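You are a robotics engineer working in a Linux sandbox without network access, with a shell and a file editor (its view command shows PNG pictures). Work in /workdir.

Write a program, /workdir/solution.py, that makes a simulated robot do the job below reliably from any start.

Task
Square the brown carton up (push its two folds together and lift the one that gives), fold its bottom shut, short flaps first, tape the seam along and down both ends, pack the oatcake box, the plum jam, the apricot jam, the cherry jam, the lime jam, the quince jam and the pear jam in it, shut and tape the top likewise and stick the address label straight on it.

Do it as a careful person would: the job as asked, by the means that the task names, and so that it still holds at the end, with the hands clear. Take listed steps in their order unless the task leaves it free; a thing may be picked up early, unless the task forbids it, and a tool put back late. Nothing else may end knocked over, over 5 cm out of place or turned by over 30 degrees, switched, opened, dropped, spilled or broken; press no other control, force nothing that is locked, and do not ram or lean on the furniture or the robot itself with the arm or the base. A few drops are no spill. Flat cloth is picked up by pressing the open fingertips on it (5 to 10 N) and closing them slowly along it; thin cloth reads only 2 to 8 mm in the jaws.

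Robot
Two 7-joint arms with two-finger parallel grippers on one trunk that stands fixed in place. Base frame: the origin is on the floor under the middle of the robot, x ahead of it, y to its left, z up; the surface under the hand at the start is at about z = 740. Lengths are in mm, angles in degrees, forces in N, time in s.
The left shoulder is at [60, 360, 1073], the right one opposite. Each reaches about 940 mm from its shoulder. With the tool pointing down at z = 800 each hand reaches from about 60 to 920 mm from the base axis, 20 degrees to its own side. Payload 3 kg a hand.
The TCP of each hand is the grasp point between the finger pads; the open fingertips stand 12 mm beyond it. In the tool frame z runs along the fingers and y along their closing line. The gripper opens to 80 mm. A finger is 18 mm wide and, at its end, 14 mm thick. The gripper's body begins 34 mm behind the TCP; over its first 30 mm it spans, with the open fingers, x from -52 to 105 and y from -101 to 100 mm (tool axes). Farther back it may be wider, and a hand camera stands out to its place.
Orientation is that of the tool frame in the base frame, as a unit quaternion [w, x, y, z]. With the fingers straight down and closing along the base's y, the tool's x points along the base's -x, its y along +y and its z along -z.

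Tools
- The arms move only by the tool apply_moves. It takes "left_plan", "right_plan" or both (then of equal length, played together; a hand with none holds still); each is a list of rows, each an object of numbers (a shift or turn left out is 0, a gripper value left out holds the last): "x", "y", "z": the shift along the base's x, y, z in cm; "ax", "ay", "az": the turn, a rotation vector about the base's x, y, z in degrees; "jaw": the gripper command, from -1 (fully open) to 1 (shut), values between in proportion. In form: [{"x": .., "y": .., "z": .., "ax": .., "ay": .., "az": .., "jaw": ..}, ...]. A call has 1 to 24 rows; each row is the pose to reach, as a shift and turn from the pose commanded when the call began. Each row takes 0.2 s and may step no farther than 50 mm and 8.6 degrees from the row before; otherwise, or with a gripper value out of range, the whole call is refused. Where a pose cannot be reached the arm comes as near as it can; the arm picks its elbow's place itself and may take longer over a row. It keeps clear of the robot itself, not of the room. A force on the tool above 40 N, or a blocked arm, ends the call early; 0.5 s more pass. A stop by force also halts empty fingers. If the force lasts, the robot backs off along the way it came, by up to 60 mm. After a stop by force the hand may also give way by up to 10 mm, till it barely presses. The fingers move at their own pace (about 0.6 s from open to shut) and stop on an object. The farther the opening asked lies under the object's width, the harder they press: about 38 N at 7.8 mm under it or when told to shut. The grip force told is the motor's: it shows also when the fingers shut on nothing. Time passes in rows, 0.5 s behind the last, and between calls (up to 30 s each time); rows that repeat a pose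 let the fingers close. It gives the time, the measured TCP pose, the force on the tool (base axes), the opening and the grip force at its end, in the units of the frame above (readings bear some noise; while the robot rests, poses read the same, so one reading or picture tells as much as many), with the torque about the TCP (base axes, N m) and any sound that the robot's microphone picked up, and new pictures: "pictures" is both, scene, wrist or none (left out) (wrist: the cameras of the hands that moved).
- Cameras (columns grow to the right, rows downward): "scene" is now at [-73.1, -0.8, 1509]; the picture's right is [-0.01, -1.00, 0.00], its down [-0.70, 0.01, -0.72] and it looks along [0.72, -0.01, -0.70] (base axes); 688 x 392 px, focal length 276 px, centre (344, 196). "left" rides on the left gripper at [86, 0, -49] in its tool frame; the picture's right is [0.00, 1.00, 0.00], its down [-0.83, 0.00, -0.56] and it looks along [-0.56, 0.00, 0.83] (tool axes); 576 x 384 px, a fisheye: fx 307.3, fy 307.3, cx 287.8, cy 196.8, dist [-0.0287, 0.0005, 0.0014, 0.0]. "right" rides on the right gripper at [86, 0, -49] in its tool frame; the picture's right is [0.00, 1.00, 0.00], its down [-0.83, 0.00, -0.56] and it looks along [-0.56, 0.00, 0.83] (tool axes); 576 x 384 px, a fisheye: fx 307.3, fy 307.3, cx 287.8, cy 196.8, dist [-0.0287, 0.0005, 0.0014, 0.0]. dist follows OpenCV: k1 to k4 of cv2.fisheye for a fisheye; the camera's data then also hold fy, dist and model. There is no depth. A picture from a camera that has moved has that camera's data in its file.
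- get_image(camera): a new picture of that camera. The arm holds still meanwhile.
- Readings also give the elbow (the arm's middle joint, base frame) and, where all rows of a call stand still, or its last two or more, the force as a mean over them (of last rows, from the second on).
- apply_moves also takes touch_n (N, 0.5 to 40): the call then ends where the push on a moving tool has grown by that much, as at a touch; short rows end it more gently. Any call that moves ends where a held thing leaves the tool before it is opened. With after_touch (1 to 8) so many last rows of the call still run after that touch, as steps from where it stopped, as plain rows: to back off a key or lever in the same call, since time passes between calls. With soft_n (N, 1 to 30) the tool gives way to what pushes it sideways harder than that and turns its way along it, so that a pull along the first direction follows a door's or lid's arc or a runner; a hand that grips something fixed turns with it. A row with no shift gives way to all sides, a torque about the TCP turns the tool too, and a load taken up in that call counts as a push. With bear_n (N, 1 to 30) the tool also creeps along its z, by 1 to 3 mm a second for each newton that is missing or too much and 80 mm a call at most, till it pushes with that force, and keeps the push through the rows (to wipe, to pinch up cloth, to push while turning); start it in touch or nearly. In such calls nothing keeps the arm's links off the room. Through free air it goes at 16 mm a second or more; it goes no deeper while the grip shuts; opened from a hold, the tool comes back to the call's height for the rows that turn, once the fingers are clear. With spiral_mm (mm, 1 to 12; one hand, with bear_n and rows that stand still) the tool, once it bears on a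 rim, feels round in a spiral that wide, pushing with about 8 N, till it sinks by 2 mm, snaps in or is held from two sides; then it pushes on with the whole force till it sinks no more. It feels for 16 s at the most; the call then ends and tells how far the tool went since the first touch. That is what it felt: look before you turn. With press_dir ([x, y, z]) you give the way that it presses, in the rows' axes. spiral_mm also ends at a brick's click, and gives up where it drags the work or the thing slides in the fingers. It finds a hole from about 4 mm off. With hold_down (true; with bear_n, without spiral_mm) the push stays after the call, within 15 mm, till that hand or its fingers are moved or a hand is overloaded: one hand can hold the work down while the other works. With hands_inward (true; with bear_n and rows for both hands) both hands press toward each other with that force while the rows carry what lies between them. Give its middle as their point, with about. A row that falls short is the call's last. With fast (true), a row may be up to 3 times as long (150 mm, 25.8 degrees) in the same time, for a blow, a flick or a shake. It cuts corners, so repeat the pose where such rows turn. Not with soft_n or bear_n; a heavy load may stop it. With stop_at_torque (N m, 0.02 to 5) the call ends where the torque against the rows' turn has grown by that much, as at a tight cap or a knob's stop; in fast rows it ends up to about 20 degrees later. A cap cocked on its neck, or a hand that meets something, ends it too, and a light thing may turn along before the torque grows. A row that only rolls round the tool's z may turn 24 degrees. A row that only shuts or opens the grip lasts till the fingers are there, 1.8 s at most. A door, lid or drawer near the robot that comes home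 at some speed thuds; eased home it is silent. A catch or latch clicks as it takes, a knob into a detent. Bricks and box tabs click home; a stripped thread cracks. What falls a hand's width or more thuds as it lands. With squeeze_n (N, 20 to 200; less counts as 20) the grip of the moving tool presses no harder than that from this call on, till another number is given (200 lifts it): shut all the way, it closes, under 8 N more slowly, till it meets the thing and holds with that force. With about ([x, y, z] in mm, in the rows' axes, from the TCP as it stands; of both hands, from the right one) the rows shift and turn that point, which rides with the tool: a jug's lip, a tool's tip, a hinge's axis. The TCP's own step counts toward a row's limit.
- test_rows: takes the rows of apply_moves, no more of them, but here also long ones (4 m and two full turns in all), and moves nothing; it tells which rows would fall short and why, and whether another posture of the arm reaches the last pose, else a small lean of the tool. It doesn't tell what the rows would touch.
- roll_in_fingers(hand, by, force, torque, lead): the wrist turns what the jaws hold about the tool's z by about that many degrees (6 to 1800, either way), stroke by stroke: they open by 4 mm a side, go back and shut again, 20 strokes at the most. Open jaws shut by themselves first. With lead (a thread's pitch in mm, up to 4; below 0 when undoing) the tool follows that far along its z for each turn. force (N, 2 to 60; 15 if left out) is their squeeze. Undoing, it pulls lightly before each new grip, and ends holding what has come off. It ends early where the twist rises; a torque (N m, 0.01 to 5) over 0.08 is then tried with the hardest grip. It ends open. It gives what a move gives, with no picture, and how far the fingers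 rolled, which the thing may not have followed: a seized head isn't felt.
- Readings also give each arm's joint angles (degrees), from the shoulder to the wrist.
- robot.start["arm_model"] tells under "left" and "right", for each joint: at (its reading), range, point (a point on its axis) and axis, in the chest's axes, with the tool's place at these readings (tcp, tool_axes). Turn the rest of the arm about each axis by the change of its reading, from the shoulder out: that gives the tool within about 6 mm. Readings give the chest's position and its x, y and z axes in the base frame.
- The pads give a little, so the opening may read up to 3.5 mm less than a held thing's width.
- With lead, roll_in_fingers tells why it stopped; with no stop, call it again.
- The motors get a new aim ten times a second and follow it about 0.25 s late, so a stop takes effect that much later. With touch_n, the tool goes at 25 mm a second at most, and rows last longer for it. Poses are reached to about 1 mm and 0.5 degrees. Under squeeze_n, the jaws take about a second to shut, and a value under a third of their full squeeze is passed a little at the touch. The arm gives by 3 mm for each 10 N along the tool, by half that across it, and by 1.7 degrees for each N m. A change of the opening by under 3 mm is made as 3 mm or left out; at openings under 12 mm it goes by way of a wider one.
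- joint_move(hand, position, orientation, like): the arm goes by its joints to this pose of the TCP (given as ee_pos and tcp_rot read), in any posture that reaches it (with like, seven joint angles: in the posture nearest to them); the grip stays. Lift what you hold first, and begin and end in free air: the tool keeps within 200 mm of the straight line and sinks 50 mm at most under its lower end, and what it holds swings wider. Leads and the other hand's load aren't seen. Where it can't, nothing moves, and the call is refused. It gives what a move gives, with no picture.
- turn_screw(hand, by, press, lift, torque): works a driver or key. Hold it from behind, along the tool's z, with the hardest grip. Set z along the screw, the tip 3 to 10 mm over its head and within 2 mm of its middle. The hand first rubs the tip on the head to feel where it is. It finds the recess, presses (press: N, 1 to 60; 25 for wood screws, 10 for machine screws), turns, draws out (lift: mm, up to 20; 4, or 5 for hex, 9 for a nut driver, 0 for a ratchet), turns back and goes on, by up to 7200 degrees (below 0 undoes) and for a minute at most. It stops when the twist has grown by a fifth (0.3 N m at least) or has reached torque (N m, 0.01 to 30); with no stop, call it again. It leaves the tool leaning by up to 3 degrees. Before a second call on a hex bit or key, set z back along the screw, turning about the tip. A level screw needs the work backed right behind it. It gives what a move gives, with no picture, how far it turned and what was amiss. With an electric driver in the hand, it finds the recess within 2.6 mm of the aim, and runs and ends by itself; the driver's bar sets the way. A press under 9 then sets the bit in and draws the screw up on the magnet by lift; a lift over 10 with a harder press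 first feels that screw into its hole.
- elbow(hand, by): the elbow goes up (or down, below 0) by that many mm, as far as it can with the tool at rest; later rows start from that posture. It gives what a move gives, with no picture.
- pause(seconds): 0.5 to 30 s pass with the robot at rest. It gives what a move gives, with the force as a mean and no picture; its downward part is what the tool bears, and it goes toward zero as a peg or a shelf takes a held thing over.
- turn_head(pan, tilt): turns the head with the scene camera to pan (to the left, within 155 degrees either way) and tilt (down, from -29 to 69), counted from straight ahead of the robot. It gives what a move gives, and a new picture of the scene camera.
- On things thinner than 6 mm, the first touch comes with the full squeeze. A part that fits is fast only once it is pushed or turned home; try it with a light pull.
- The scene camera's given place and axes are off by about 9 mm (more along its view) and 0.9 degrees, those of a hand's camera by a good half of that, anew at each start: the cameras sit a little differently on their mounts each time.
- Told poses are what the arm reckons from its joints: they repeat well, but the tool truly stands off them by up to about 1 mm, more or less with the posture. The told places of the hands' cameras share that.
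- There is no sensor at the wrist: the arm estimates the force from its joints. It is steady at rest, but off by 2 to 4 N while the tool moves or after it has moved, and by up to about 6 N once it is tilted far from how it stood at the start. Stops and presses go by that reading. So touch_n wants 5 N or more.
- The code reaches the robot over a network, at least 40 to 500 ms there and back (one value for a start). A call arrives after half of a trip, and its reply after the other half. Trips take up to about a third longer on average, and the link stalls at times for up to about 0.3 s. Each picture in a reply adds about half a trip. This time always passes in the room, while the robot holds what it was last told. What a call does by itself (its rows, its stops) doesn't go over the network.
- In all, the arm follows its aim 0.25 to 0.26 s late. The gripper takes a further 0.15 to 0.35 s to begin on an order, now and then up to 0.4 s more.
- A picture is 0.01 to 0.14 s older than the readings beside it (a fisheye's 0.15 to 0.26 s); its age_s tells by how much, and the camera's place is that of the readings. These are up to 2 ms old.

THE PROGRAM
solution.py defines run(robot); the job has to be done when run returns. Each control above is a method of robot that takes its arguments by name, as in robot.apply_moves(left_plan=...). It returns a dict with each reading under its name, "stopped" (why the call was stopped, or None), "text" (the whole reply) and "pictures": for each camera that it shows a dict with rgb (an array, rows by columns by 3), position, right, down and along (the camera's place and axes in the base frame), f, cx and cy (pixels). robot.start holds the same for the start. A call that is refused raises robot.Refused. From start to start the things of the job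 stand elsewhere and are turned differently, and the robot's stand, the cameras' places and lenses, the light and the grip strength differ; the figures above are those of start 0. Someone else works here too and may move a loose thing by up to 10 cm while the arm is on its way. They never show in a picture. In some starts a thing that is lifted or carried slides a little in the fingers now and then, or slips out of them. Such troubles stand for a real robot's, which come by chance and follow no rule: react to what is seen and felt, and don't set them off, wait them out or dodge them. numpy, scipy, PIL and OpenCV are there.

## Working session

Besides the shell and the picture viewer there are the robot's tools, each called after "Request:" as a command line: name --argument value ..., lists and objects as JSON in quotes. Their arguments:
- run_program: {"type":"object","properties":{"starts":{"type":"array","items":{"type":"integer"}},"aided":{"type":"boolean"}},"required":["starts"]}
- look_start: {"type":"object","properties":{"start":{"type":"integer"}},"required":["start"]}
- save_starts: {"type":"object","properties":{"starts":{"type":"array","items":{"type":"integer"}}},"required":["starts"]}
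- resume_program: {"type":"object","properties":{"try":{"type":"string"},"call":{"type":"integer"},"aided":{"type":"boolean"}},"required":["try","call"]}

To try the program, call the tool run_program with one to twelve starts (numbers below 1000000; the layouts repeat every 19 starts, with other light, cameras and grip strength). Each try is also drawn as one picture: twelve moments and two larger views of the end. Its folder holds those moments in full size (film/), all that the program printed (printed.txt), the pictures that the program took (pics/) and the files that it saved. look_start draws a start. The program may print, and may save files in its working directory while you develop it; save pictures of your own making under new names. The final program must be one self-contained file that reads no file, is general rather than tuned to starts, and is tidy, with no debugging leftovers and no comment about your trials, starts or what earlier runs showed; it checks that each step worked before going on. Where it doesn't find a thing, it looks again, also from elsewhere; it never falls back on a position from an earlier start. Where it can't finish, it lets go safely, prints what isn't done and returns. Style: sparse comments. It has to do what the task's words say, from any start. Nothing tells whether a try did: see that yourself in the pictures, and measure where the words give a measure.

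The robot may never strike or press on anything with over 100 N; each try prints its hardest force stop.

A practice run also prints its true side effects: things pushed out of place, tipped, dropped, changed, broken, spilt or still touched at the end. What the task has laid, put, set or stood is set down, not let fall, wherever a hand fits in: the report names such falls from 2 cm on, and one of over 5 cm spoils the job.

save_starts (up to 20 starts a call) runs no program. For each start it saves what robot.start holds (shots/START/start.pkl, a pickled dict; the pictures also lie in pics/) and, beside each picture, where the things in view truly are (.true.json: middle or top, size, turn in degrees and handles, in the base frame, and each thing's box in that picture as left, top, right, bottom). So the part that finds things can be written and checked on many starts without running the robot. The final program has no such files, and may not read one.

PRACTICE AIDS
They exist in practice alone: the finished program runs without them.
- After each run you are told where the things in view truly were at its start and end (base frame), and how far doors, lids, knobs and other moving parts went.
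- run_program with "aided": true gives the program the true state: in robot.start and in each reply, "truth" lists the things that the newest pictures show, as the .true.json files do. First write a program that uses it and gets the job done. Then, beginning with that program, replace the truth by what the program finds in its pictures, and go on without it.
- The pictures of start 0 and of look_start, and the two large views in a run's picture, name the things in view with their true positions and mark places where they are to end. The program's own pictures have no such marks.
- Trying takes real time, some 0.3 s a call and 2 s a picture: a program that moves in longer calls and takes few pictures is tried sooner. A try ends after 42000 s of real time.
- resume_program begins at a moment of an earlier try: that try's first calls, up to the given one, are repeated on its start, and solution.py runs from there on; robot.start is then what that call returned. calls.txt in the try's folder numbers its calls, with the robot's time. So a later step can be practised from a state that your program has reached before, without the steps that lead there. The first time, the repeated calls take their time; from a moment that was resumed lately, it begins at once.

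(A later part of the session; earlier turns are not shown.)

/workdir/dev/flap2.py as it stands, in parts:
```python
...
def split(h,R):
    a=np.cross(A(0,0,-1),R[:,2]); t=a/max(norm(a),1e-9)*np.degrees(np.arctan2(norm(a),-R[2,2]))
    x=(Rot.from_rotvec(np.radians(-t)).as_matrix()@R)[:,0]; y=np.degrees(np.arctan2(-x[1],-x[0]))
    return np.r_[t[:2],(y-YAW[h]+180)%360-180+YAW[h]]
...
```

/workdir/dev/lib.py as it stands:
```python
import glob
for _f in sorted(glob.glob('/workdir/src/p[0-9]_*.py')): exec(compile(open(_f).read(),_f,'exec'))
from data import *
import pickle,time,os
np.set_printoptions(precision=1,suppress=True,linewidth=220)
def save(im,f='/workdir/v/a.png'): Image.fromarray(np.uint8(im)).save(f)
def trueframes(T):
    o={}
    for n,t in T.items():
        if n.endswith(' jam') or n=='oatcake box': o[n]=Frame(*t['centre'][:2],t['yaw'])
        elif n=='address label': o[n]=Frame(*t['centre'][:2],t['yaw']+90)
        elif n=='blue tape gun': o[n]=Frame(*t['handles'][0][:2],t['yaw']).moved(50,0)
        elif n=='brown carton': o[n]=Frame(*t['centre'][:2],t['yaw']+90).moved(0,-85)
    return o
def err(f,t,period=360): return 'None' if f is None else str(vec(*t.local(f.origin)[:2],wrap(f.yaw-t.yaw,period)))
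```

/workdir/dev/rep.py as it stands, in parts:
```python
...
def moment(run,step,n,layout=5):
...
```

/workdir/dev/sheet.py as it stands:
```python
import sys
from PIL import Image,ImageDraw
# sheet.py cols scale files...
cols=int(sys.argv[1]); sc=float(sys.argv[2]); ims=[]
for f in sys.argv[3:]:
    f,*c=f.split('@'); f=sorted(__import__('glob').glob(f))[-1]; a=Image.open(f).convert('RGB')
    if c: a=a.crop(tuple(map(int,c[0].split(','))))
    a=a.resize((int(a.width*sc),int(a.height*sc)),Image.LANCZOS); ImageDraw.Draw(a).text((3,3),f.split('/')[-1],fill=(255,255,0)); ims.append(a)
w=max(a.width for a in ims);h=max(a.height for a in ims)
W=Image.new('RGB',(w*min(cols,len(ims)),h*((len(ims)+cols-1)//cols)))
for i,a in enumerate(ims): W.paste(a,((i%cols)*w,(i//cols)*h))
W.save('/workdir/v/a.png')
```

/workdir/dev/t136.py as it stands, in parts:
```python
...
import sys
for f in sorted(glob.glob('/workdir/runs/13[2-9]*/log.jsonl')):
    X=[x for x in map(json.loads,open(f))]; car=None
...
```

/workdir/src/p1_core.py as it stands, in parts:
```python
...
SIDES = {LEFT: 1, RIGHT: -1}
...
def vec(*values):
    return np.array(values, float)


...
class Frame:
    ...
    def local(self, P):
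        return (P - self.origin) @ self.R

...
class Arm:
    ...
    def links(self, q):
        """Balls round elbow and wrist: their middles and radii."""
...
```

Request:
run_program --starts '[176,81,43,214]' --aided true

```text
start 176: the program ran to its end; ended at 1428 s after 629 calls; force stops 0; side effects: none; picture: runs/141_start176/film.png
truly, at the start (base frame, mm): oatcake box middle [323.0, 628.0, 770.0], turned 107.0 degrees; brown carton inside top [558.0, 540.0, 828.0], turned -50.0 degrees; plum jam middle [411.0, 362.0, 772.0], turned -14.0 degrees; apricot jam middle [291.0, 507.0, 772.0], turned 135.0 degrees; cherry jam middle [255.0, 766.0, 772.0], turned 53.0 degrees; lime jam middle [709.0, 136.0, 772.0], turned 39.0 degrees; quince jam middle [807.0, 29.0, 772.0], turned 22.0 degrees; pear jam middle [735.0, 278.0, 772.0], turned -35.0 degrees; address label middle [444.0, 736.0, 815.0], turned -50.0 degrees; brown carton left bottom flap middle [500.0, 538.0, 749.0], turned to 0.0 degrees (shut 90.0, open 0.0); brown carton front bottom flap middle [520.0, 508.0, 742.0], turned to 0.0 degrees (shut 90.0, open 0.0); brown carton back bottom flap middle [629.0, 378.0, 752.0], turned to 0.0 degrees (shut 90.0, open 0.0); brown carton left wall middle [570.0, 595.0, 749.0], turned to 2.0 degrees (shut 90.0, open 0.0); brown carton right bottom flap middle [654.0, 353.0, 745.0], turned to -0.0 degrees (shut 90.0, open 0.0)
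truly, at the end (base frame, mm): brown carton middle [685.0, 262.0, 876.0], turned 135.0 degrees; oatcake box middle [323.0, 628.0, 770.0], turned 107.0 degrees; brown carton inside top [623.0, 199.0, 919.0], turned 135.0 degrees; plum jam middle [278.0, 860.0, 772.0], turned 5.0 degrees; apricot jam middle [153.0, 697.0, 772.0], turned 150.0 degrees; cherry jam middle [255.0, 766.0, 772.0], turned 53.0 degrees; lime jam middle [391.0, 900.0, 772.0], turned 52.0 degrees; quince jam middle [685.0, 652.0, 772.0], turned -112.0 degrees; pear jam middle [331.0, 773.0, 772.0], turned -47.0 degrees; address label middle [444.0, 736.0, 815.0], turned -50.0 degrees; brown carton left bottom flap middle [679.0, 144.0, 921.0], turned to 89.7 degrees (shut 90.0, open 0.0); brown carton left wall middle [711.0, 115.0, 874.0], turned to 89.9 degrees (shut 90.0, open 0.0); brown carton right wall middle [537.0, 286.0, 874.0], turned to 89.9 degrees (shut 90.0, open 0.0); brown carton right bottom flap middle [567.0, 254.0, 921.0], turned to 89.7 degrees (shut 90.0, open 0.0); brown carton back bottom flap middle [592.0, 168.0, 924.0], turned to 89.6 degrees (shut 90.0, open 0.0); brown carton back wall middle [563.0, 138.0, 872.0], turned to 90.1 degrees (shut 90.0, open 0.0)
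truly, parts that move: brown carton left bottom flap turns from 90 (shut) to 0 (open) degrees: 0 at the start, 0 to 100.8 on the way, 89.7 at the end; brown carton front bottom flap turns from 90 (shut) to 0 (open) degrees: 0 at the start, 0 to 90.3 on the way, 90 at the end; brown carton back bottom flap turns from 90 (shut) to 0 (open) degrees: 0 at the start, 0 to 89.9 on the way, 89.6 at the end; brown carton left wall turns from 90 (shut) to 0 (open) degrees: 2 at the start, 2 to 134.9 on the way, 89.9 at the end; brown carton right bottom flap turns from 90 (shut) to 0 (open) degrees: -0 at the start, -0.1 to 101.5 on the way, 89.7 at the end; brown carton back wall turns from 90 (shut) to 0 (open) degrees: 178 at the start, 45.1 to 178 on the way, 90.1 at the end; brown carton back top flap turns from 90 (shut) to 0 (open) degrees: 0 at the start, -0.1 to 0.1 on the way, -0.1 at the end; brown carton left top flap turns from 90 (shut) to 0 (open) degrees: 0 at the start, 0 to 0.7 on the way, 0.2 at the end
FAIL 6 taping the bottom 627 <lambda>:2028>tape:2133>tape:1852 Trouble('the tape does not hold the seam')

start 81: the program ran to its end; ended at 2010 s after 887 calls; force stops 1, the hardest at 40 N; side effects: none; picture: runs/141_start81/film.png
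truly, at the start (base frame, mm): oatcake box middle [323.0, 628.0, 770.0], turned 107.0 degrees; brown carton inside top [558.0, 540.0, 828.0], turned -50.0 degrees; plum jam middle [411.0, 362.0, 772.0], turned -14.0 degrees; apricot jam middle [291.0, 507.0, 772.0], turned 135.0 degrees; cherry jam middle [255.0, 766.0, 772.0], turned 53.0 degrees; lime jam middle [709.0, 136.0, 772.0], turned 39.0 degrees; quince jam middle [807.0, 29.0, 772.0], turned 22.0 degrees; pear jam middle [735.0, 278.0, 772.0], turned -35.0 degrees; address label middle [444.0, 736.0, 815.0], turned -50.0 degrees; brown carton left bottom flap middle [500.0, 538.0, 749.0], turned to 0.0 degrees (shut 90.0, open 0.0); brown carton front bottom flap middle [520.0, 508.0, 742.0], turned to 0.0 degrees (shut 90.0, open 0.0); brown carton right bottom flap middle [654.0, 353.0, 745.0], turned to -0.0 degrees (shut 90.0, open 0.0); brown carton back bottom flap middle [629.0, 378.0, 752.0], turned to 0.0 degrees (shut 90.0, open 0.0); brown carton left wall middle [570.0, 595.0, 749.0], turned to 2.0 degrees (shut 90.0, open 0.0); brown carton back wall middle [701.0, 438.0, 752.0], turned to 178.0 degrees (shut 90.0, open 0.0); label feeder middle [464.0, 753.0, 777.0], turned -50.0 degrees
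truly, at the end (base frame, mm): brown carton middle [512.0, 257.0, 792.0], turned 128.0 degrees; address label middle [548.0, 282.0, 845.0], turned -141.0 degrees; brown carton left top flap middle [629.0, 249.0, 839.0], turned to 89.8 degrees (shut 90.0, open 0.0); brown carton left wall middle [656.0, 215.0, 792.0], turned to 89.9 degrees (shut 90.0, open 0.0); brown carton front top flap middle [546.0, 283.0, 843.0], turned to 90.1 degrees (shut 90.0, open 0.0); brown carton back top flap middle [615.0, 338.0, 843.0], turned to 90.1 degrees (shut 90.0, open 0.0); label feeder middle [464.0, 753.0, 777.0], turned -50.0 degrees; brown carton right wall middle [505.0, 406.0, 792.0], turned to 89.9 degrees (shut 90.0, open 0.0); brown carton right top flap middle [532.0, 372.0, 839.0], turned to 89.8 degrees (shut 90.0, open 0.0); brown carton back wall middle [649.0, 364.0, 792.0], turned to 90.1 degrees (shut 90.0, open 0.0)
truly, parts that move: brown carton left bottom flap turns from 90 (shut) to 0 (open) degrees: 0 at the start, 0 to 100.7 on the way, 89.7 at the end; brown carton front bottom flap turns from 90 (shut) to 0 (open) degrees: 0 at the start, 0 to 90.1 on the way, 90 at the end; brown carton right bottom flap turns from 90 (shut) to 0 (open) degrees: -0 at the start, -0.2 to 101.7 on the way, 89.7 at the end; brown carton back bottom flap turns from 90 (shut) to 0 (open) degrees: 0 at the start, 0 to 90 on the way, 90 at the end; brown carton left wall turns from 90 (shut) to 0 (open) degrees: 2 at the start, 2 to 134.9 on the way, 89.9 at the end; brown carton back wall turns from 90 (shut) to 0 (open) degrees: 178 at the start, 45.1 to 178 on the way, 90.1 at the end; brown carton left top flap turns from 90 (shut) to 0 (open) degrees: 0 at the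 start, -112.3 to 100.5 on the way, 89.8 at the end; brown carton front top flap turns from 90 (shut) to 0 (open) degrees: 0 at the start, -42.7 to 90.2 on the way, 90.1 at the end
done 885 2253

start 43: the program ran to its end; ended at 1561 s after 658 calls; force stops 0; side effects: none; picture: runs/141_start43/film.png
truly, at the start (base frame, mm): oatcake box middle [323.0, 628.0, 770.0], turned 107.0 degrees; brown carton inside top [558.0, 540.0, 828.0], turned -50.0 degrees; plum jam middle [411.0, 362.0, 772.0], turned -14.0 degrees; apricot jam middle [291.0, 507.0, 772.0], turned 135.0 degrees; cherry jam middle [255.0, 766.0, 772.0], turned 53.0 degrees; lime jam middle [709.0, 136.0, 772.0], turned 39.0 degrees; quince jam middle [807.0, 29.0, 772.0], turned 22.0 degrees; pear jam middle [735.0, 278.0, 772.0], turned -35.0 degrees; address label middle [444.0, 736.0, 815.0], turned -50.0 degrees; brown carton left bottom flap middle [500.0, 538.0, 749.0], turned to 0.0 degrees (shut 90.0, open 0.0); brown carton front bottom flap middle [520.0, 508.0, 742.0], turned to 0.0 degrees (shut 90.0, open 0.0); brown carton right bottom flap middle [654.0, 353.0, 745.0], turned to -0.0 degrees (shut 90.0, open 0.0)
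truly, at the end (base frame, mm): brown carton middle [547.0, 219.0, 792.0], turned 131.0 degrees; oatcake box middle [632.0, 293.0, 773.0], turned -139.0 degrees; plum jam middle [597.0, 369.0, 779.0], turned 38.0 degrees; cherry jam middle [566.0, 326.0, 779.0], turned -103.0 degrees; lime jam middle [704.0, 256.0, 779.0], turned 60.0 degrees; pear jam middle [656.0, 226.0, 779.0], turned 56.0 degrees; address label middle [444.0, 736.0, 815.0], turned -50.0 degrees; brown carton left top flap middle [665.0, 217.0, 842.0], turned to 86.8 degrees (shut 90.0, open 0.0); brown carton front top flap middle [570.0, 239.0, 874.0], turned to 43.4 degrees (shut 90.0, open 0.0); brown carton back top flap middle [656.0, 314.0, 874.0], turned to 43.7 degrees (shut 90.0, open 0.0); brown carton left wall middle [693.0, 185.0, 792.0], turned to 89.9 degrees (shut 90.0, open 0.0); brown carton right top flap middle [561.0, 336.0, 842.0], turned to 86.8 degrees (shut 90.0, open 0.0); brown carton right wall middle [533.0, 369.0, 792.0], turned to 89.9 degrees (shut 90.0, open 0.0); brown carton back wall middle [678.0, 334.0, 792.0], turned to 90.1 degrees (shut 90.0, open 0.0); blue tape gun middle [913.0, 97.0, 769.0], turned 33.0 degrees; brown carton right bottom flap middle [561.0, 336.0, 745.0], turned to 89.7 degrees (shut 90.0, open 0.0)
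truly, parts that move: brown carton left bottom flap turns from 90 (shut) to 0 (open) degrees: 0 at the start, 0 to 100.5 on the way, 89.7 at the end; brown carton front bottom flap turns from 90 (shut) to 0 (open) degrees: 0 at the start, 0 to 90.1 on the way, 90 at the end; brown carton right bottom flap turns from 90 (shut) to 0 (open) degrees: -0 at the start, -0 to 101.9 on the way, 89.7 at the end; brown carton left wall turns from 90 (shut) to 0 (open) degrees: 2 at the start, 2 to 135 on the way, 89.9 at the end; brown carton back bottom flap turns from 90 (shut) to 0 (open) degrees: 0 at the start, 0 to 90 on the way, 90 at the end; brown carton left top flap turns from 90 (shut) to 0 (open) degrees: 0 at the start, -111.5 to 101 on the way, 86.8 at the end; brown carton front top flap turns from 90 (shut) to 0 (open) degrees: 0 at the start, -41.1 to 88.2 on the way, 43.4 at the end; brown carton right wall turns from 90 (shut) to 0 (open) degrees: 2 at the start, 2 to 135 on the way, 89.9 at the end
FAIL 11 taping the top 656 <lambda>:2033>tape:2133>tape:1847>align:1842>slide:1836>tumble:1790>begin:1727>travel:2247>travel:795>set_out:817 NoWay('no safe way for the arm')

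start 214: the program ran to its end; ended at 1948 s after 877 calls; force stops 1, the hardest at 40 N; side effects: none; picture: runs/141_start214/film.png
truly, at the start (base frame, mm): oatcake box middle [323.0, 628.0, 770.0], turned 107.0 degrees; brown carton inside top [558.0, 540.0, 828.0], turned -50.0 degrees; plum jam middle [411.0, 362.0, 772.0], turned -14.0 degrees; apricot jam middle [291.0, 507.0, 772.0], turned 135.0 degrees; cherry jam middle [255.0, 766.0, 772.0], turned 53.0 degrees; lime jam middle [709.0, 136.0, 772.0], turned 39.0 degrees; quince jam middle [807.0, 29.0, 772.0], turned 22.0 degrees; pear jam middle [735.0, 278.0, 772.0], turned -35.0 degrees; address label middle [444.0, 736.0, 815.0], turned -50.0 degrees; brown carton left bottom flap middle [500.0, 538.0, 749.0], turned to 0.0 degrees (shut 90.0, open 0.0); brown carton front bottom flap middle [520.0, 508.0, 742.0], turned to 0.0 degrees (shut 90.0, open 0.0); brown carton left wall middle [570.0, 595.0, 749.0], turned to 2.0 degrees (shut 90.0, open 0.0); label feeder middle [464.0, 753.0, 777.0], turned -50.0 degrees; brown carton left top flap middle [639.0, 653.0, 749.0], turned to 0.0 degrees (shut 90.0, open 0.0); brown carton back bottom flap middle [629.0, 378.0, 752.0], turned to 0.0 degrees (shut 90.0, open 0.0); brown carton front top flap middle [664.0, 628.0, 742.0], turned to 0.0 degrees (shut 90.0, open 0.0)
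truly, at the end (base frame, mm): brown carton middle [516.0, 253.0, 792.0], turned 128.0 degrees; address label middle [548.0, 279.0, 845.0], turned -142.0 degrees; brown carton left top flap middle [633.0, 244.0, 839.0], turned to 89.9 degrees (shut 90.0, open 0.0); brown carton left wall middle [659.0, 210.0, 792.0], turned to 89.8 degrees (shut 90.0, open 0.0); brown carton front top flap middle [550.0, 280.0, 843.0], turned to 90.1 degrees (shut 90.0, open 0.0); brown carton back top flap middle [619.0, 333.0, 843.0], turned to 90.1 degrees (shut 90.0, open 0.0); label feeder middle [464.0, 753.0, 777.0], turned -50.0 degrees; brown carton right wall middle [510.0, 403.0, 792.0], turned to 89.8 degrees (shut 90.0, open 0.0); brown carton right top flap middle [536.0, 369.0, 839.0], turned to 89.9 degrees (shut 90.0, open 0.0); brown carton back wall middle [653.0, 360.0, 792.0], turned to 90.2 degrees (shut 90.0, open 0.0)
truly, parts that move: brown carton left bottom flap turns from 90 (shut) to 0 (open) degrees: 0 at the start, 0 to 100.5 on the way, 89.7 at the end; brown carton front bottom flap turns from 90 (shut) to 0 (open) degrees: 0 at the start, 0 to 90 on the way, 90 at the end; brown carton left wall turns from 90 (shut) to 0 (open) degrees: 2 at the start, 2 to 134.7 on the way, 89.8 at the end; brown carton left top flap turns from 90 (shut) to 0 (open) degrees: 0 at the start, -111.9 to 100.9 on the way, 89.9 at the end; brown carton back bottom flap turns from 90 (shut) to 0 (open) degrees: 0 at the start, 0 to 90 on the way, 90 at the end; brown carton front top flap turns from 90 (shut) to 0 (open) degrees: 0 at the start, -38.5 to 90.3 on the way, 90.1 at the end; brown carton right bottom flap turns from 90 (shut) to 0 (open) degrees: -0 at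 the start, -0.1 to 101.5 on the way, 89.7 at the end; brown carton right wall turns from 90 (shut) to 0 (open) degrees: 2 at the start, 2 to 134.7 on the way, 89.8 at the end
done 877 2177
```

```bash
cd /workdir/dev; sed -i "s#runs/13\[2-9\]\*#runs/14[1-9]*#" t136.py; python3 t136.py; python3 - <<'E'
import json,glob
for run in '141_start176','141_start81','141_start43','141_start214':
    print(run)
    for x in map(json.loads,open(f'/workdir/runs/{run}/log.jsonl')):
        if x.get('stopped') and 'feel' not in x.get('where',''): print('  ',x['n'],x['tag'],x['where'][-70:],x['stopped'][:90],x['left_contact_force'],x['right_contact_force'])
E
cd ..; python3 dev/lg.py 141_start176 'CARTON bottom|MARGIN' | cut -c1-200 | tail -22; python3 dev/lg.py 141_start43 636 658 | cut -c1-200;  ls runs/141_start176/pics/*.png | xargs -n1 basename | sort -n | tr '\n' ' ' | tail -c 600
```

```text
141_start176 378 bottom grip 22 lean 17 dF [-0.7 -2.9  0.6] err [-1.7 -0.7] ['', 'heard: rip', '', '', 'heard: rip', '', '', 'heard: rip, rip, rip']
141_start176 476 bottom grip 22 lean 17 dF [-1.7 -2.  -0.3] err [-1.1  0.6] ['', '', '', '', '', 'heard: rip', '', '']
141_start176 576 bottom grip 22 lean 17 dF [-0.2 -4.8 -0.1] err [-1.   0.5] ['', 'heard: rip', '', '', '', '', '', '']
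141_start214 348 bottom grip 23 lean 17 dF [ 0.2 -4.2  0.7] err [ 0.4 -1.2] ['', 'heard: rip', '', 'heard: rip', '', 'heard: rip, rip, rip', '', '']
141_start214 739 top grip 23 lean 17 dF [-0.7 -4.2 -0.1] err [1.7 0.7] ['heard: rip', 'heard: rip', 'heard: rip', '', '', '', 'heard: rip, rip, rip', '']
141_start43 374 bottom grip 26 lean 17 dF [-0.  -4.2 -0.7] err [-0.9  0.3] ['', 'heard: rip', '', '', '', 'heard: rip', '', '']
141_start81 370 bottom grip 24 lean 16 dF [ 1.  -5.9  0.7] err [-0.7 -0.5] ['', 'heard: rip', '', '', '', 'heard: rip', '', '']
141_start81 744 top grip 24 lean 17 dF [-0.3 -2.1  0.2] err [-0.6  0. ] ['', 'heard: rip, rip', '', '', '', '', '', 'heard: rip, rip, rip']
141_start176
   251 squaring the carton square:1752>open_out:1777>play:249 stopped in row 10 (left hand): the force on the tool changed by as much as was asked; the  [-1.8, -0.5, 2.3] [-0.6, 1.8, 0.4]
   288 shutting the bottom shut:1825>perform:1741>play:249 stopped in row 17 (right hand): the held thing left the tool; the commanded pose is now th [-3.4, -1.8, 7.3] [1.2, 2.3, 8.6]
141_start81
   245 squaring the carton square:1752>open_out:1777>play:249 stopped in row 7 (left hand): the force on the tool changed by as much as was asked; the c [0.0, -0.3, 0.5] [-0.6, -0.1, 0.0]
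   282 shutting the bottom shut:1825>perform:1741>play:249 stopped in row 17 (right hand): the held thing left the tool; the commanded pose is now th [-2.5, 0.0, 10.9] [0.8, -0.5, 9.0]
141_start43
   249 squaring the carton square:1752>open_out:1777>play:249 stopped in row 8 (left hand): the force on the tool changed by as much as was asked; the c [-0.9, 1.9, 2.4] [-2.7, 0.2, -1.4]
141_start214
   218 squaring the carton square:1752>open_out:1777>play:249 stopped in row 11 (left hand): the force on the tool changed by as much as was asked; the  [-1.3, 0.4, 2.8] [-0.6, 1.2, 0.7]
   255 shutting the bottom shut:1825>perform:1741>play:249 stopped in row 16 (left hand): the held thing left the tool; the commanded pose is now the [-4.0, -2.4, 10.1] [2.6, 2.2, 8.7]
274 CARTON bottom 2 guess (565.8, 280.4, 20.7) [0, 0, 0, 0] got (569.3, 282.6, 20.5) [2, 0, -2, 0] 0.75 true (569.0, 282.0, -159.8) [0, 0, 0, 0] [90.7]
282 CARTON bottom 2 guess (569.3, 282.6, 20.5) [50, 50, -2, 0] got (569.6, 283.0, 21.3) [48, 48, -2, 0] 0.72 true (569.0, 283.0, -159.3) [49, 51, 0, 0] [89.6]
296 CARTON bottom 2 guess (569.6, 283.0, 21.3) [85, 85, 33, 33] got (569.3, 283.6, 20.8) [84, 84, 33, 33] 0.77 true (569.0, 282.5, -159.9) [85, 85, 32, 32] [89.9]
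305 CARTON bottom 2 guess (569.3, 283.6, 20.8) [87, 87, 44, 44] got (570.7, 284.3, 20.4) [87, 84, 44, 44] 0.78 true (570.0, 283.5, -160.3) [87, 87, 44, 43] [89.9]
323 CARTON bottom 2 guess (587.7, 256.9, 41.7) [87, 87, 44, 44] got (570.2, 239.9, 41.8) [86, 86, 46, 42] 0.75 true (569.5, 239.5, -138.7) [87, 87, 43, 43] [89.9]
343 CARTON bottom 2 guess (626.2, 213.6, 41.7) [87, 87, 44, 44] got (627.3, 213.6, 41.7) [85, 87, 46, 42] 0.72 true (626.5, 212.0, -138.8) [87, 87, 43, 43] [89.9]
427 CARTON bottom 2 guess (627.3, 213.6, 41.7) [90, 90, 90, 90] got (629.8, 208.5, 44.3) [68, 96, 90, 90] 0.7 true (629.0, 207.5, -135.8) [90, 90, 90, 90] [89.9]
443 CARTON bottom 2 guess (626.2, 213.6, 41.7) [68, 96, 90, 90] got (626.2, 210.8, 41.2) [90, 88, 88, 90] 0.72 true (625.0, 210.5, -138.5) [90, 90, 90, 90] [89.9]
527 CARTON bottom 2 guess (626.2, 210.8, 41.2) [90, 90, 90, 90] got (627.6, 203.5, 44.2) [88, 90, 88, 90] 0.7 true (627.0, 203.0, -135.7) [90, 90, 90, 90] [89.9]
543 CARTON bottom 2 guess (626.2, 213.6, 41.7) [88, 90, 88, 90] got (622.6, 208.8, 41.8) [102, 97, 88, 90] 0.7 true (621.5, 208.5, -138.7) [90, 90, 90, 90] [89.9]
627 CARTON bottom 2 guess (622.6, 208.8, 41.8) [90, 90, 90, 90] got (625.2, 200.5, 45.6) [92, 90, 90, 88] 0.71 true (624.0, 200.5, -134.5) [90, 90, 90, 90] [89.9]
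636 pause look_at:2074>look:1302>rest:269 l[784 100 960]F[1 1 -1]w80 r[484 -193 1080]F[-1 2 0]w79 
637 get_i look_for:1393>look_at:2074>look:1303  
637 REFIND tape gun True  moved 0.7 err [ 3.5 -0.2 -0.8]
638 apply set_out:807>change_posture:841>play:249 l[784 99 980]F[1 2 -1]w80 r[484 -194 1080]F[0 1 0]w79 
639 joint set_out:807>change_posture:845>reposture:307 l[514 444 980]F[2 0 0]w80 r[484 -193 1080]F[0 2 -1]w79 
640 apply travel:2247>travel:797>play:249 l[514 444 966]F[2 -1 -1]w72 r[612 117 965]F[-2 0 -1]w71 
641 apply slide:1836>tumble:1791>play:249 l[515 441 896]F[2 -1 -1]w72 r[609 122 896]F[-2 0 1]w71 
642 apply slide:1836>tumble:1792>play:249 l[518 429 816]F[1 0 0]w72 r[606 132 816]F[-2 1 -1]w71 
643 apply slide:1836>tumble:1793>play:249 l[523 414 816]F[-3 12 0]w72 r[602 149 816]F[2 -7 0]w71 
644 apply slide:1836>tumble:1794>play:249 l[523 414 817]F[-5 17 -1]w72 r[603 149 815]F[2 -12 0]w71 
645 apply slide:1836>tumble:1804>play:249 l[493 355 824]F[-8 10 -2]w72 r[675 150 824]F[6 -9 -2]w72 
646 apply slide:1836>tumble:1807>play:249 l[486 363 816]F[2 0 -1]w72 r[682 144 816]F[-3 2 0]w71 
647 apply slide:1836>tumble:1808>play:249 l[469 383 966]F[2 1 -1]w72 r[698 125 965]F[-3 2 -1]w71 
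648 apply set_out:807>change_posture:836>play:249 l[469 375 1025]F[1 0 -1]w72 r[699 125 966]F[-3 1 -1]w71 
649 apply set_out:807>change_posture:836>play:249 l[421 444 1030]F[2 0 -2]w72 r[699 125 966]F[-2 0 -1]w71 
650 apply travel:2247>travel:797>play:249 l[421 444 1030]F[2 0 -1]w80 r[694 76 1000]F[-1 1 -2]w79 
651 apply travel:2247>travel:797>play:249 l[421 444 1030]F[2 0 -1]w80 r[691 32 1030]F[-1 1 -1]w79 
652 pause inspect:1406>look:1302>rest:269 l[421 444 1030]F[1 0 -1]w80 r[691 32 1030]F[-1 1 -1]w79 
653 get_i slide:1837>inspect:1406>look:1303  
654 get_i slide:1837>inspect:1406>look:1303  
654 CARTON top 2 guess (587.4, 257.2, 41.7) [87, 87, 44, 44] got (615.2, 276.2, 40.9) [84, 86, 46, 42] 0.73 true (613.0, 277.0, -139.0) [87, 87, 43, 44] [89.9]
655 apply travel:2247>travel:797>play:249 l[421 444 1030]F[1 1 -1]w80 r[484 -194 1080]F[-1 2 -3]w79 
656 apply travel:2247>travel:797>play:249 l[420 444 1030]F[1 1 -1]w80 r[723 144 1026]F[-2 0 0]w71 
656 FAIL <lambda>:2033>tape:2133>tape:1847>align:1842>slide:1836>tumble:1790>begin:1727>travel:2247>travel:795>set_out:817 NoWay('no safe way for the arm')
657 get_i   
658 get_i   
g 238_right.png 253_left.png 254_right.png 259_left.png 272_left.png 273_right.png 277_right.png 278_left.png 298_left.png 299_right.png 316_left.png 317_right.png 325_left.png 326_right.png 341_left.png 342_right.png 350_left.png 351_right.png 355_left.png 369_left.png 370_right.png 391_left.png 392_right.png 396_right.png 408_right.png 468_right.png 479_left.png 480_right.png 496_left.png 497_right.png 501_right.png 513_right.png 572_right.png 584_left.png 585_right.png 600_left.png 601_right.png 605_right.png 618_right.png 676_right.png 687_left.png 688_right.png 689_left.png 690_right.png 
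```

```bash
cd /workdir; P=runs/141_start176/pics; python3 dev/sheet.py 2 1.6 $P/479_left.png@100,60,480,340 $P/480_right.png@100,60,480,340 $P/584_left.png@100,60,480,340 $P/585_right.png@100,60,480,340 $P/687_left.png@100,60,480,340 $P/688_right.png@100,60,480,340
```

```text
(no output)
```

View /workdir/v/a.png

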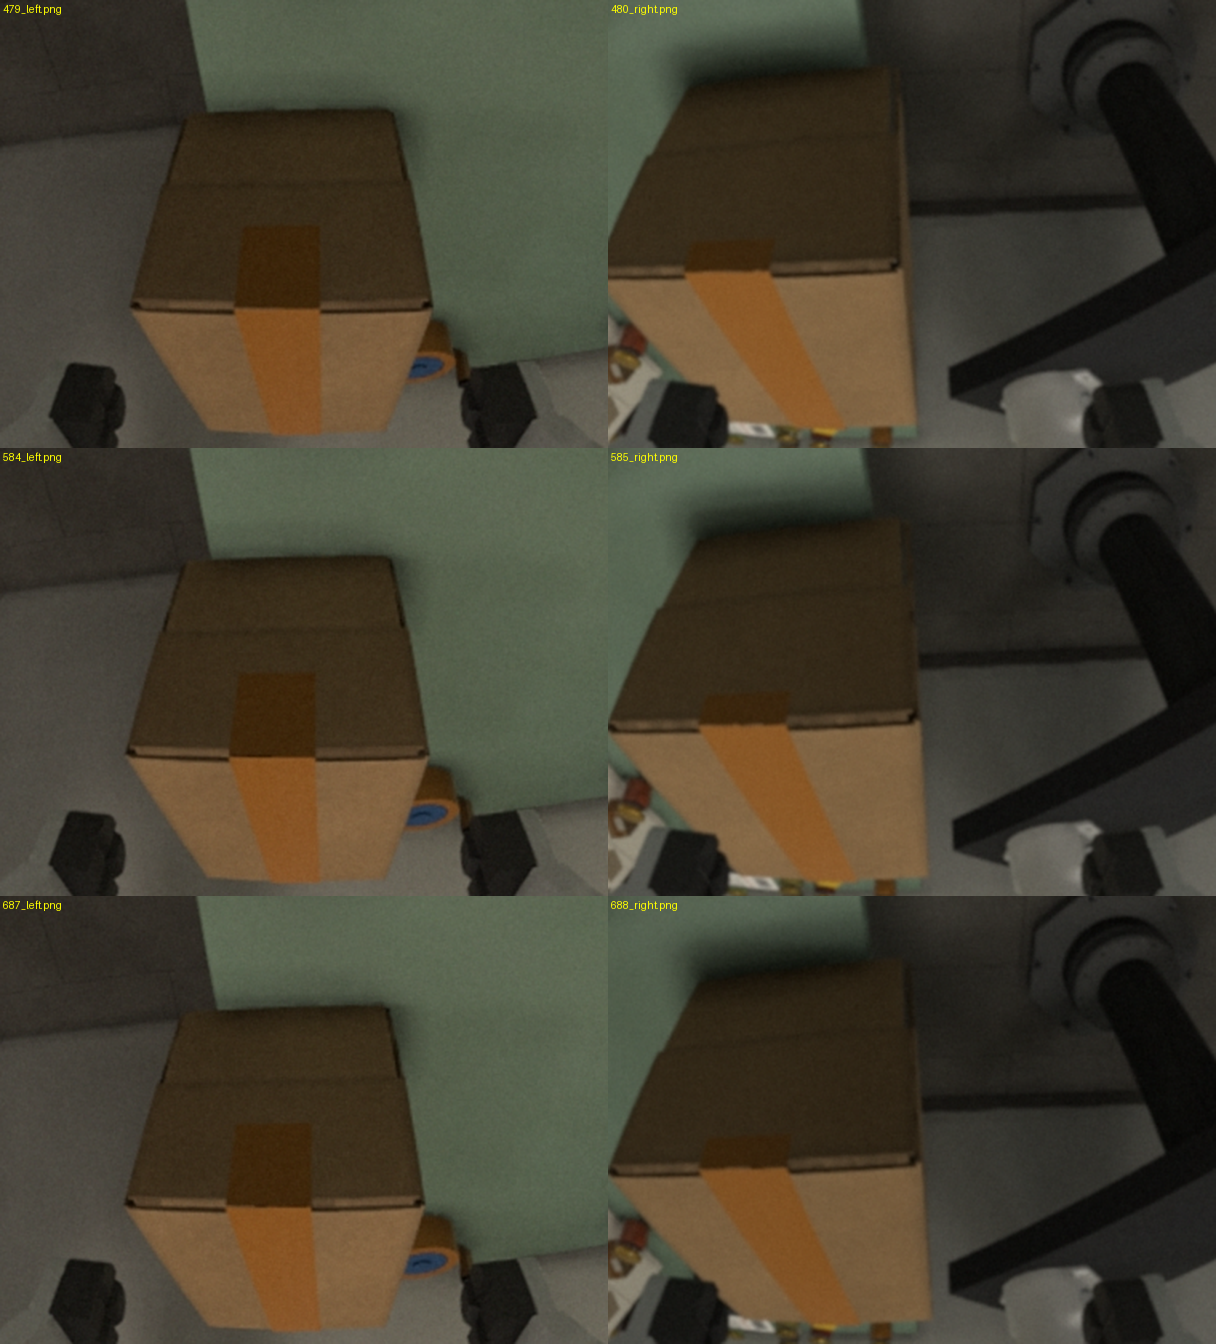

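```bash
cd /workdir/dev; cat > t138.py <<'E'
from rep import *
from multiprocessing import Pool
def f(run):
    try:
        r,job=moment(run,1,40,int(run.split('start')[1])%19)
    except Exception as e: return run,[]
    b=job.bot; o=[]
    for x in map(json.loads,open(f'/workdir/runs/{run}/log.jsonl')):
        if 'left_joint angles' in x:
            for h in SIDES:
                P,rad=b.arms[h].links(vec(*x[h+'_joint angles'])[None]); g=(b.half_width+15-abs(b.table.local(P)[0,:,1]))-rad
                o.append((round(g.min(),1),int(g.argmin()),h,x['n'],x['where'][-50:],x[h+'_contact_force'],(x['stopped'] or '')[:60]))
    return run,sorted(o)[:1]
runs=[p.split('/')[-2] for p in sorted(glob.glob('/workdir/runs/1[1-4]*/state1_*.pkl'))]
with Pool(os.cpu_count()) as p: R=[(o[0],run) for run,o in p.map(f,runs) if o]
for x in sorted(R)[:25]: print(x)
E
OMP_NUM_THREADS=1 python3 t138.py; cat t126.py; grep -n "def tumbling_legs" -B16 -A26 ../src/p4_moves.py; cd ..; for r in runs/13[5-9]_* runs/141_*; do python3 dev/lg.py $(basename $r) "CARTON (top|bottom) 2 guess \(58[0-9]\.., 2[56]" | cut -c1-150; done
```

```text
((np.float64(-14.5), 3, 'right', 232, 'tumble:1714>play:239', [1.8, -0.1, 0.0], ''), '116_start122')
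((np.float64(-12.8), 0, 'left', 155, 'travel:795>set_out:807>change_posture:841>play:249', [-0.3, -0.1, -2.7], ''), '141_start81')
((np.float64(-12.5), 0, 'left', 156, 'travel:795>set_out:807>change_posture:841>play:249', [-0.9, -0.2, -2.0], ''), '138_start138')
((np.float64(-7.1), 3, 'right', 246, 'tumble:1726>play:239', [0.6, -14.6, 2.5], ''), '115_start89')
((np.float64(-6.4), 3, 'right', 236, 'e:1489>drag_gun:1600>let_go:1440>grip:273>play:239', [-0.1, -0.5, -0.7], ''), '116_start125')
((np.float64(-2.8), 3, 'right', 261, '9>take_gun:1614>handle:1495>drag_gun:1605>play:239', [0.5, 1.5, 0.2], ''), '124_start144')
((np.float64(-2.7), 2, 'left', 238, 'travel:783>set_out:795>change_posture:820>play:239', [-0.3, -2.3, 2.4], ''), '123_start132')
((np.float64(0.5), 4, 'left', 275, 'travel:784>set_out:796>change_posture:826>play:239', [0.7, 1.4, -1.6], ''), '124_start145')
((np.float64(0.6), 1, 'right', 490, 'tape:2126>tape:1849>run_tape:1889>play:249', [-0.5, 2.7, -3.2], ''), '139_start176')
((np.float64(2.9), 6, 'left', 512, '3>pick:2061>pick:1467>take:1484>shift:279>play:249', [0.3, -0.7, -0.8], ''), '138_start62')
((np.float64(3.0), 3, 'right', 458, 'travel:783>set_out:794>change_posture:819>play:239', [0.2, -0.2, -2.6], ''), '115_start93')
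((np.float64(3.3), 4, 'left', 594, 'travel:795>set_out:807>change_posture:841>play:249', [-0.1, 0.9, -0.5], ''), '141_start214')
((np.float64(4.5), 6, 'right', 121, 'tumble:1711>begin:1652>travel:785>play:239', [-1.5, -2.6, -1.1], ''), '115_start106')
((np.float64(4.7), 3, 'right', 56, '_table:1457>put:1438>let_go:1443>grip:273>play:239', [-1.5, -1.5, 0.7], ''), '123_start125')
((np.float64(5.1), 5, 'right', 54, 'travel:783>set_out:794>change_posture:819>play:239', [3.1, 1.7, -2.8], ''), '116_start129')
((np.float64(5.5), 4, 'left', 29, 'travel:783>set_out:795>change_posture:825>play:239', [-2.1, 2.4, -2.2], ''), '123_start137')
((np.float64(5.6), 1, 'left', 217, 'travel:783>set_out:794>change_posture:819>play:239', [-0.3, 3.6, 3.7], ''), '115_start90')
((np.float64(5.8), 5, 'right', 55, 'travel:783>set_out:794>change_posture:819>play:239', [-1.4, 1.7, -1.2], ''), '116_start115')
((np.float64(5.8), 5, 'right', 55, 'travel:783>set_out:795>change_posture:820>play:239', [-1.7, 1.5, -2.4], ''), '123_start134')
((np.float64(6.0), 1, 'right', 370, 'tape:2126>tape:1849>run_tape:1889>play:249', [1.6, 0.6, -5.7], ''), '138_start100')
((np.float64(6.2), 2, 'left', 274, 'travel:783>set_out:795>change_posture:820>play:239', [-0.2, -2.1, 0.0], ''), '123_start139')
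((np.float64(6.3), 5, 'right', 67, 'travel:783>set_out:795>change_posture:820>play:239', [0.3, -0.5, -1.7], ''), '123_start114')
((np.float64(6.3), 5, 'right', 362, 'travel:783>set_out:795>change_posture:820>play:239', [0.3, 1.8, 1.4], ''), '123_start127')
((np.float64(6.4), 2, 'left', 357, 'travel:783>set_out:794>change_posture:819>play:239', [-0.7, 0.7, 0.9], ''), '116_start130')
((np.float64(6.6), 3, 'right', 33, 'travel:783>set_out:795>change_posture:820>play:239', [1.7, 0.8, 0.0], ''), '123_start122')
from fake import *
from multiprocessing import Pool
r=FakeRobot(5); job=FakeSide(r); r.job=job; job.n=5; job.survey(); b=job.bot
b.things=[]; T=b.table; N=T.moved(0,T.local(SHOULDERS[RIGHT])[1])
print('N',N.x,N.y,N.yaw)
for f in (628.3,212.5,45.8),(628.6,206.7,48.0),(635.4,213.1,46.7): print(N.local(vec(*f[:2],0)),f[2]-N.yaw)
def best(hand,path):
    path=densify(path); Q=b.postures(hand,*path[0][:2])
    if not len(Q): return -99
    return round(b.trace(hand,Q,path)[1].max())
def ev(a):
    depth,roll,dip=a; o=[]
    for rim in HIGH_RIM,RIM:
      z=rim-depth
      for x,l,yaw in (68,10,-2),(72,4,-2),(72,4,2),(70,0,4),(72,4,-6):
        f=N.moved(x,l,yaw)
        o.append([best(h,sum(tumbling_legs(s,f,job.work,z,z,(roll,roll),(dip,dip),z),[])) for h,s in SIDES.items()])
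    return a,o
with Pool(2) as p:
    for o in p.imap(ev,[(30,36,35),(30,36,38),(30,36,42),(30,45,35),(30,25,35)]): print(*o,flush=True)
68-        clear = [offset(top[-1], 0, y, z) for y, z in ((45, 4), (90, 60), (90, 150))]
69-        rest = clear, clear[-1:], clear[-1:], clear[-1:]
70-    else:
71-        rest = (top[-1:], [beyond(a, 0, -sunk - 8 * ramp(a, 102, 120)) for a in range(105, 121, 5)],
72-                [beyond(a, 0, -sunk - 8) for a in range(125, 141, 5)],
73-                [beyond(a, -14, 4) for a in range(130, 94, -5)] + [beyond(95, -74, 64)])
74-    return ([offset(beside, 0, 0, 110), offset(beside, 0, 0, 50)], [offset(beside, 0, 0, 20), beside, at(first)],
75-            lift + slid(top), *map(slid, rest))
76-
77-
78-def clasp(side, frame, z, roll, dip, half=115):
79-    """A hand's fingertips on the carton's end wall."""
80-    edge = 9 * np.sign(dip)
81-    return frame.pose(*by_point(vec(0, side * half, z) + Ry(-roll) @ vec(0, 0, edge), level(side, roll, dip), (edge, 0, 12), 72))
82-
83-
84:def tumbling_legs(side, start, goal, low, high, rolls, dips, carry):
85-    """Clasps the carton by its ends, turns it about its length and sets it down at the goal."""
86-    def at(share, z, half=115):
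87-        frame = Frame(*(start.origin + (goal.origin - start.origin) * share)[:2], start.yaw + (goal.yaw - start.yaw) * share)
88-        return clasp(side, frame, z, np.interp(share, (0, 1), rolls), np.interp(share, np.linspace(0, 1, len(dips)), dips), half)
89-
90-    return ([at(0, low + 150, 155), at(0, low + 80, 152)], [at(0, low + 20, 150), at(0, low, 140)],
91-            [at(0, low, 128), at(0, low, 118)],
92-            [at(share, carry) for share in np.linspace(0, 1, 13)] + [at(1, high + 8)], [at(1, high), at(1, high, 132)],
93-            [at(1, high + 20, 150), at(1, high + 150, 158)])
94-
95-
96-def crease_short_legs(side, rim, first):
97-    """Folds a short flap in and past level, from the angle at which it stands."""
98-    R, hinge, way = lengthwise(side, 12), vec(10, side * SHORT, rim), vec(0, -side, 0)
99-    fold = [on_flap(hinge, way, a, np.interp(a, (0, 45, 90, 135), (58, 52, 36, 28)), R, 80, -side) for a in range(0, 106, 7)]
100-    lead = [offset(fold[0], 0, side * (FLAP * sin(-a) + min(5, -a / 4)), FLAP * (cos(a) - 1)) for a in np.arange(first, 0, 8)]
101-    start = (lead + fold)[0]
102-    return ([offset(start, 0, side * 30, 130), offset(start, 0, side * 15, 0)], lead + fold,
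103-            fold[-2:-9:-2] + [offset(fold[-8], 0, side * 40, 110)])
104-
105-
106-def tuck_legs(side, rim):
107-    """One finger keeps a short flap down while the other draws a long flap over it."""
108-    end, sunk = -side, 8 if rim == RIM else 10
109-
110-    def at(y, z, roll, opening):
303 CARTON bottom 2 guess (584.7, 260.8, 42.0) [87, 87, 44, 44] got (565.0, 243.6, 41.4) [86, 86, 44, 42] 0.74 true (566.5, 243.0, -138.2) [87, 87, 42
657 CARTON top 2 guess (584.7, 260.8, 42.0) [87, 87, 44, 44] got (609.3, 281.3, 41.4) [84, 86, 44, 42] 0.72 true (610.0, 280.5, -138.5) [87, 87, 42, 4
299 CARTON bottom 2 guess (584.7, 260.8, 42.0) [87, 87, 44, 44] got (566.6, 242.8, 41.7) [86, 88, 44, 42] 0.74 true (567.0, 243.5, -138.2) [87, 87, 42
659 CARTON top 2 guess (584.7, 260.8, 42.0) [87, 87, 44, 44] got (574.2, 250.2, 40.4) [86, 84, 44, 44] 0.76 true (574.5, 250.5, -139.3) [87, 87, 43, 4
303 CARTON bottom 2 guess (581.4, 264.8, 42.4) [87, 87, 44, 44] got (563.6, 247.0, 42.4) [86, 88, 46, 42] 0.75 true (563.5, 247.5, -138.0) [87, 87, 42
655 CARTON top 2 guess (581.4, 264.8, 42.4) [87, 87, 44, 44] got (570.0, 250.8, 42.0) [86, 86, 44, 44] 0.77 true (569.5, 252.5, -138.7) [87, 87, 43, 4
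344 CARTON bottom 2 guess (584.7, 260.8, 42.0) [87, 87, 44, 44] got (559.4, 238.5, 41.4) [88, 88, 46, 44] 0.74 true (561.0, 238.5, -138.2) [87, 87, 43
671 CARTON top 2 guess (584.7, 260.8, 42.0) [87, 87, 44, 44] got (592.3, 266.5, 40.6) [86, 84, 44, 44] 0.74 true (594.0, 266.0, -139.0) [87, 87, 43, 4
284 CARTON bottom 2 guess (587.7, 256.6, 41.6) [87, 87, 44, 44] got (568.1, 239.7, 41.2) [86, 86, 46, 42] 0.76 true (570.0, 239.5, -138.5) [87, 87, 43
643 CARTON top 2 guess (587.7, 256.6, 41.6) [87, 87, 44, 44] got (580.1, 248.7, 40.0) [84, 84, 42, 44] 0.76 true (582.0, 248.5, -139.5) [87, 87, 42, 4
320 CARTON bottom 2 guess (587.2, 263.3, 42.0) [87, 87, 44, 44] got (569.3, 245.0, 42.2) [86, 87, 46, 42] 0.75 true (569.0, 245.0, -138.3) [87, 87, 43
672 CARTON top 2 guess (587.2, 263.3, 42.0) [87, 87, 44, 44] got (585.3, 257.8, 41.7) [86, 86, 44, 44] 0.76 true (585.5, 258.5, -138.7) [87, 87, 43, 4
309 CARTON bottom 2 guess (587.7, 257.0, 41.7) [87, 87, 44, 44] got (572.7, 242.1, 41.7) [86, 86, 46, 42] 0.75 true (572.0, 241.5, -138.8) [87, 87, 42
805 CARTON top 2 guess (587.7, 257.0, 41.7) [87, 87, 44, 44] got (591.4, 256.5, 41.8) [86, 86, 44, 44] 0.76 true (590.5, 257.5, -138.7) [87, 87, 43, 4
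300 CARTON bottom 2 guess (588.1, 256.3, 41.6) [87, 87, 44, 44] got (562.9, 235.0, 41.3) [86, 88, 46, 44] 0.76 true (563.5, 234.5, -138.7) [87, 87, 43
644 CARTON top 2 guess (588.1, 256.3, 41.6) [87, 87, 44, 44] got (575.7, 243.6, 41.0) [84, 87, 44, 44] 0.77 true (576.0, 244.0, -139.0) [87, 87, 43, 4
323 CARTON bottom 2 guess (587.7, 256.9, 41.7) [87, 87, 44, 44] got (570.2, 239.9, 41.8) [86, 86, 46, 42] 0.75 true (569.5, 239.5, -138.7) [87, 87, 43
290 CARTON bottom 2 guess (587.7, 256.4, 41.6) [87, 87, 44, 44] got (568.1, 238.6, 41.5) [88, 86, 46, 42] 0.74 true (569.5, 239.0, -138.5) [87, 87, 43
682 CARTON top 2 guess (587.7, 256.4, 41.6) [87, 87, 44, 44] got (584.7, 252.1, 40.5) [86, 86, 42, 44] 0.75 true (586.0, 253.5, -139.5) [87, 87, 43, 4
321 CARTON bottom 2 guess (587.4, 257.2, 41.7) [87, 87, 44, 44] got (572.5, 241.6, 41.9) [86, 85, 46, 44] 0.75 true (572.0, 241.5, -138.5) [87, 87, 44
654 CARTON top 2 guess (587.4, 257.2, 41.7) [87, 87, 44, 44] got (615.2, 276.2, 40.9) [84, 86, 46, 42] 0.73 true (613.0, 277.0, -139.0) [87, 87, 43, 4
317 CARTON bottom 2 guess (584.7, 260.8, 42.0) [87, 87, 44, 44] got (568.4, 244.6, 41.4) [86, 85, 46, 44] 0.76 true (568.0, 244.5, -138.5) [87, 87, 43
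675 CARTON top 2 guess (584.7, 260.8, 42.0) [87, 87, 44, 44] got (599.6, 269.8, 40.4) [86, 86, 44, 42] 0.74 true (598.5, 270.5, -139.3) [87, 87, 43, 4
```

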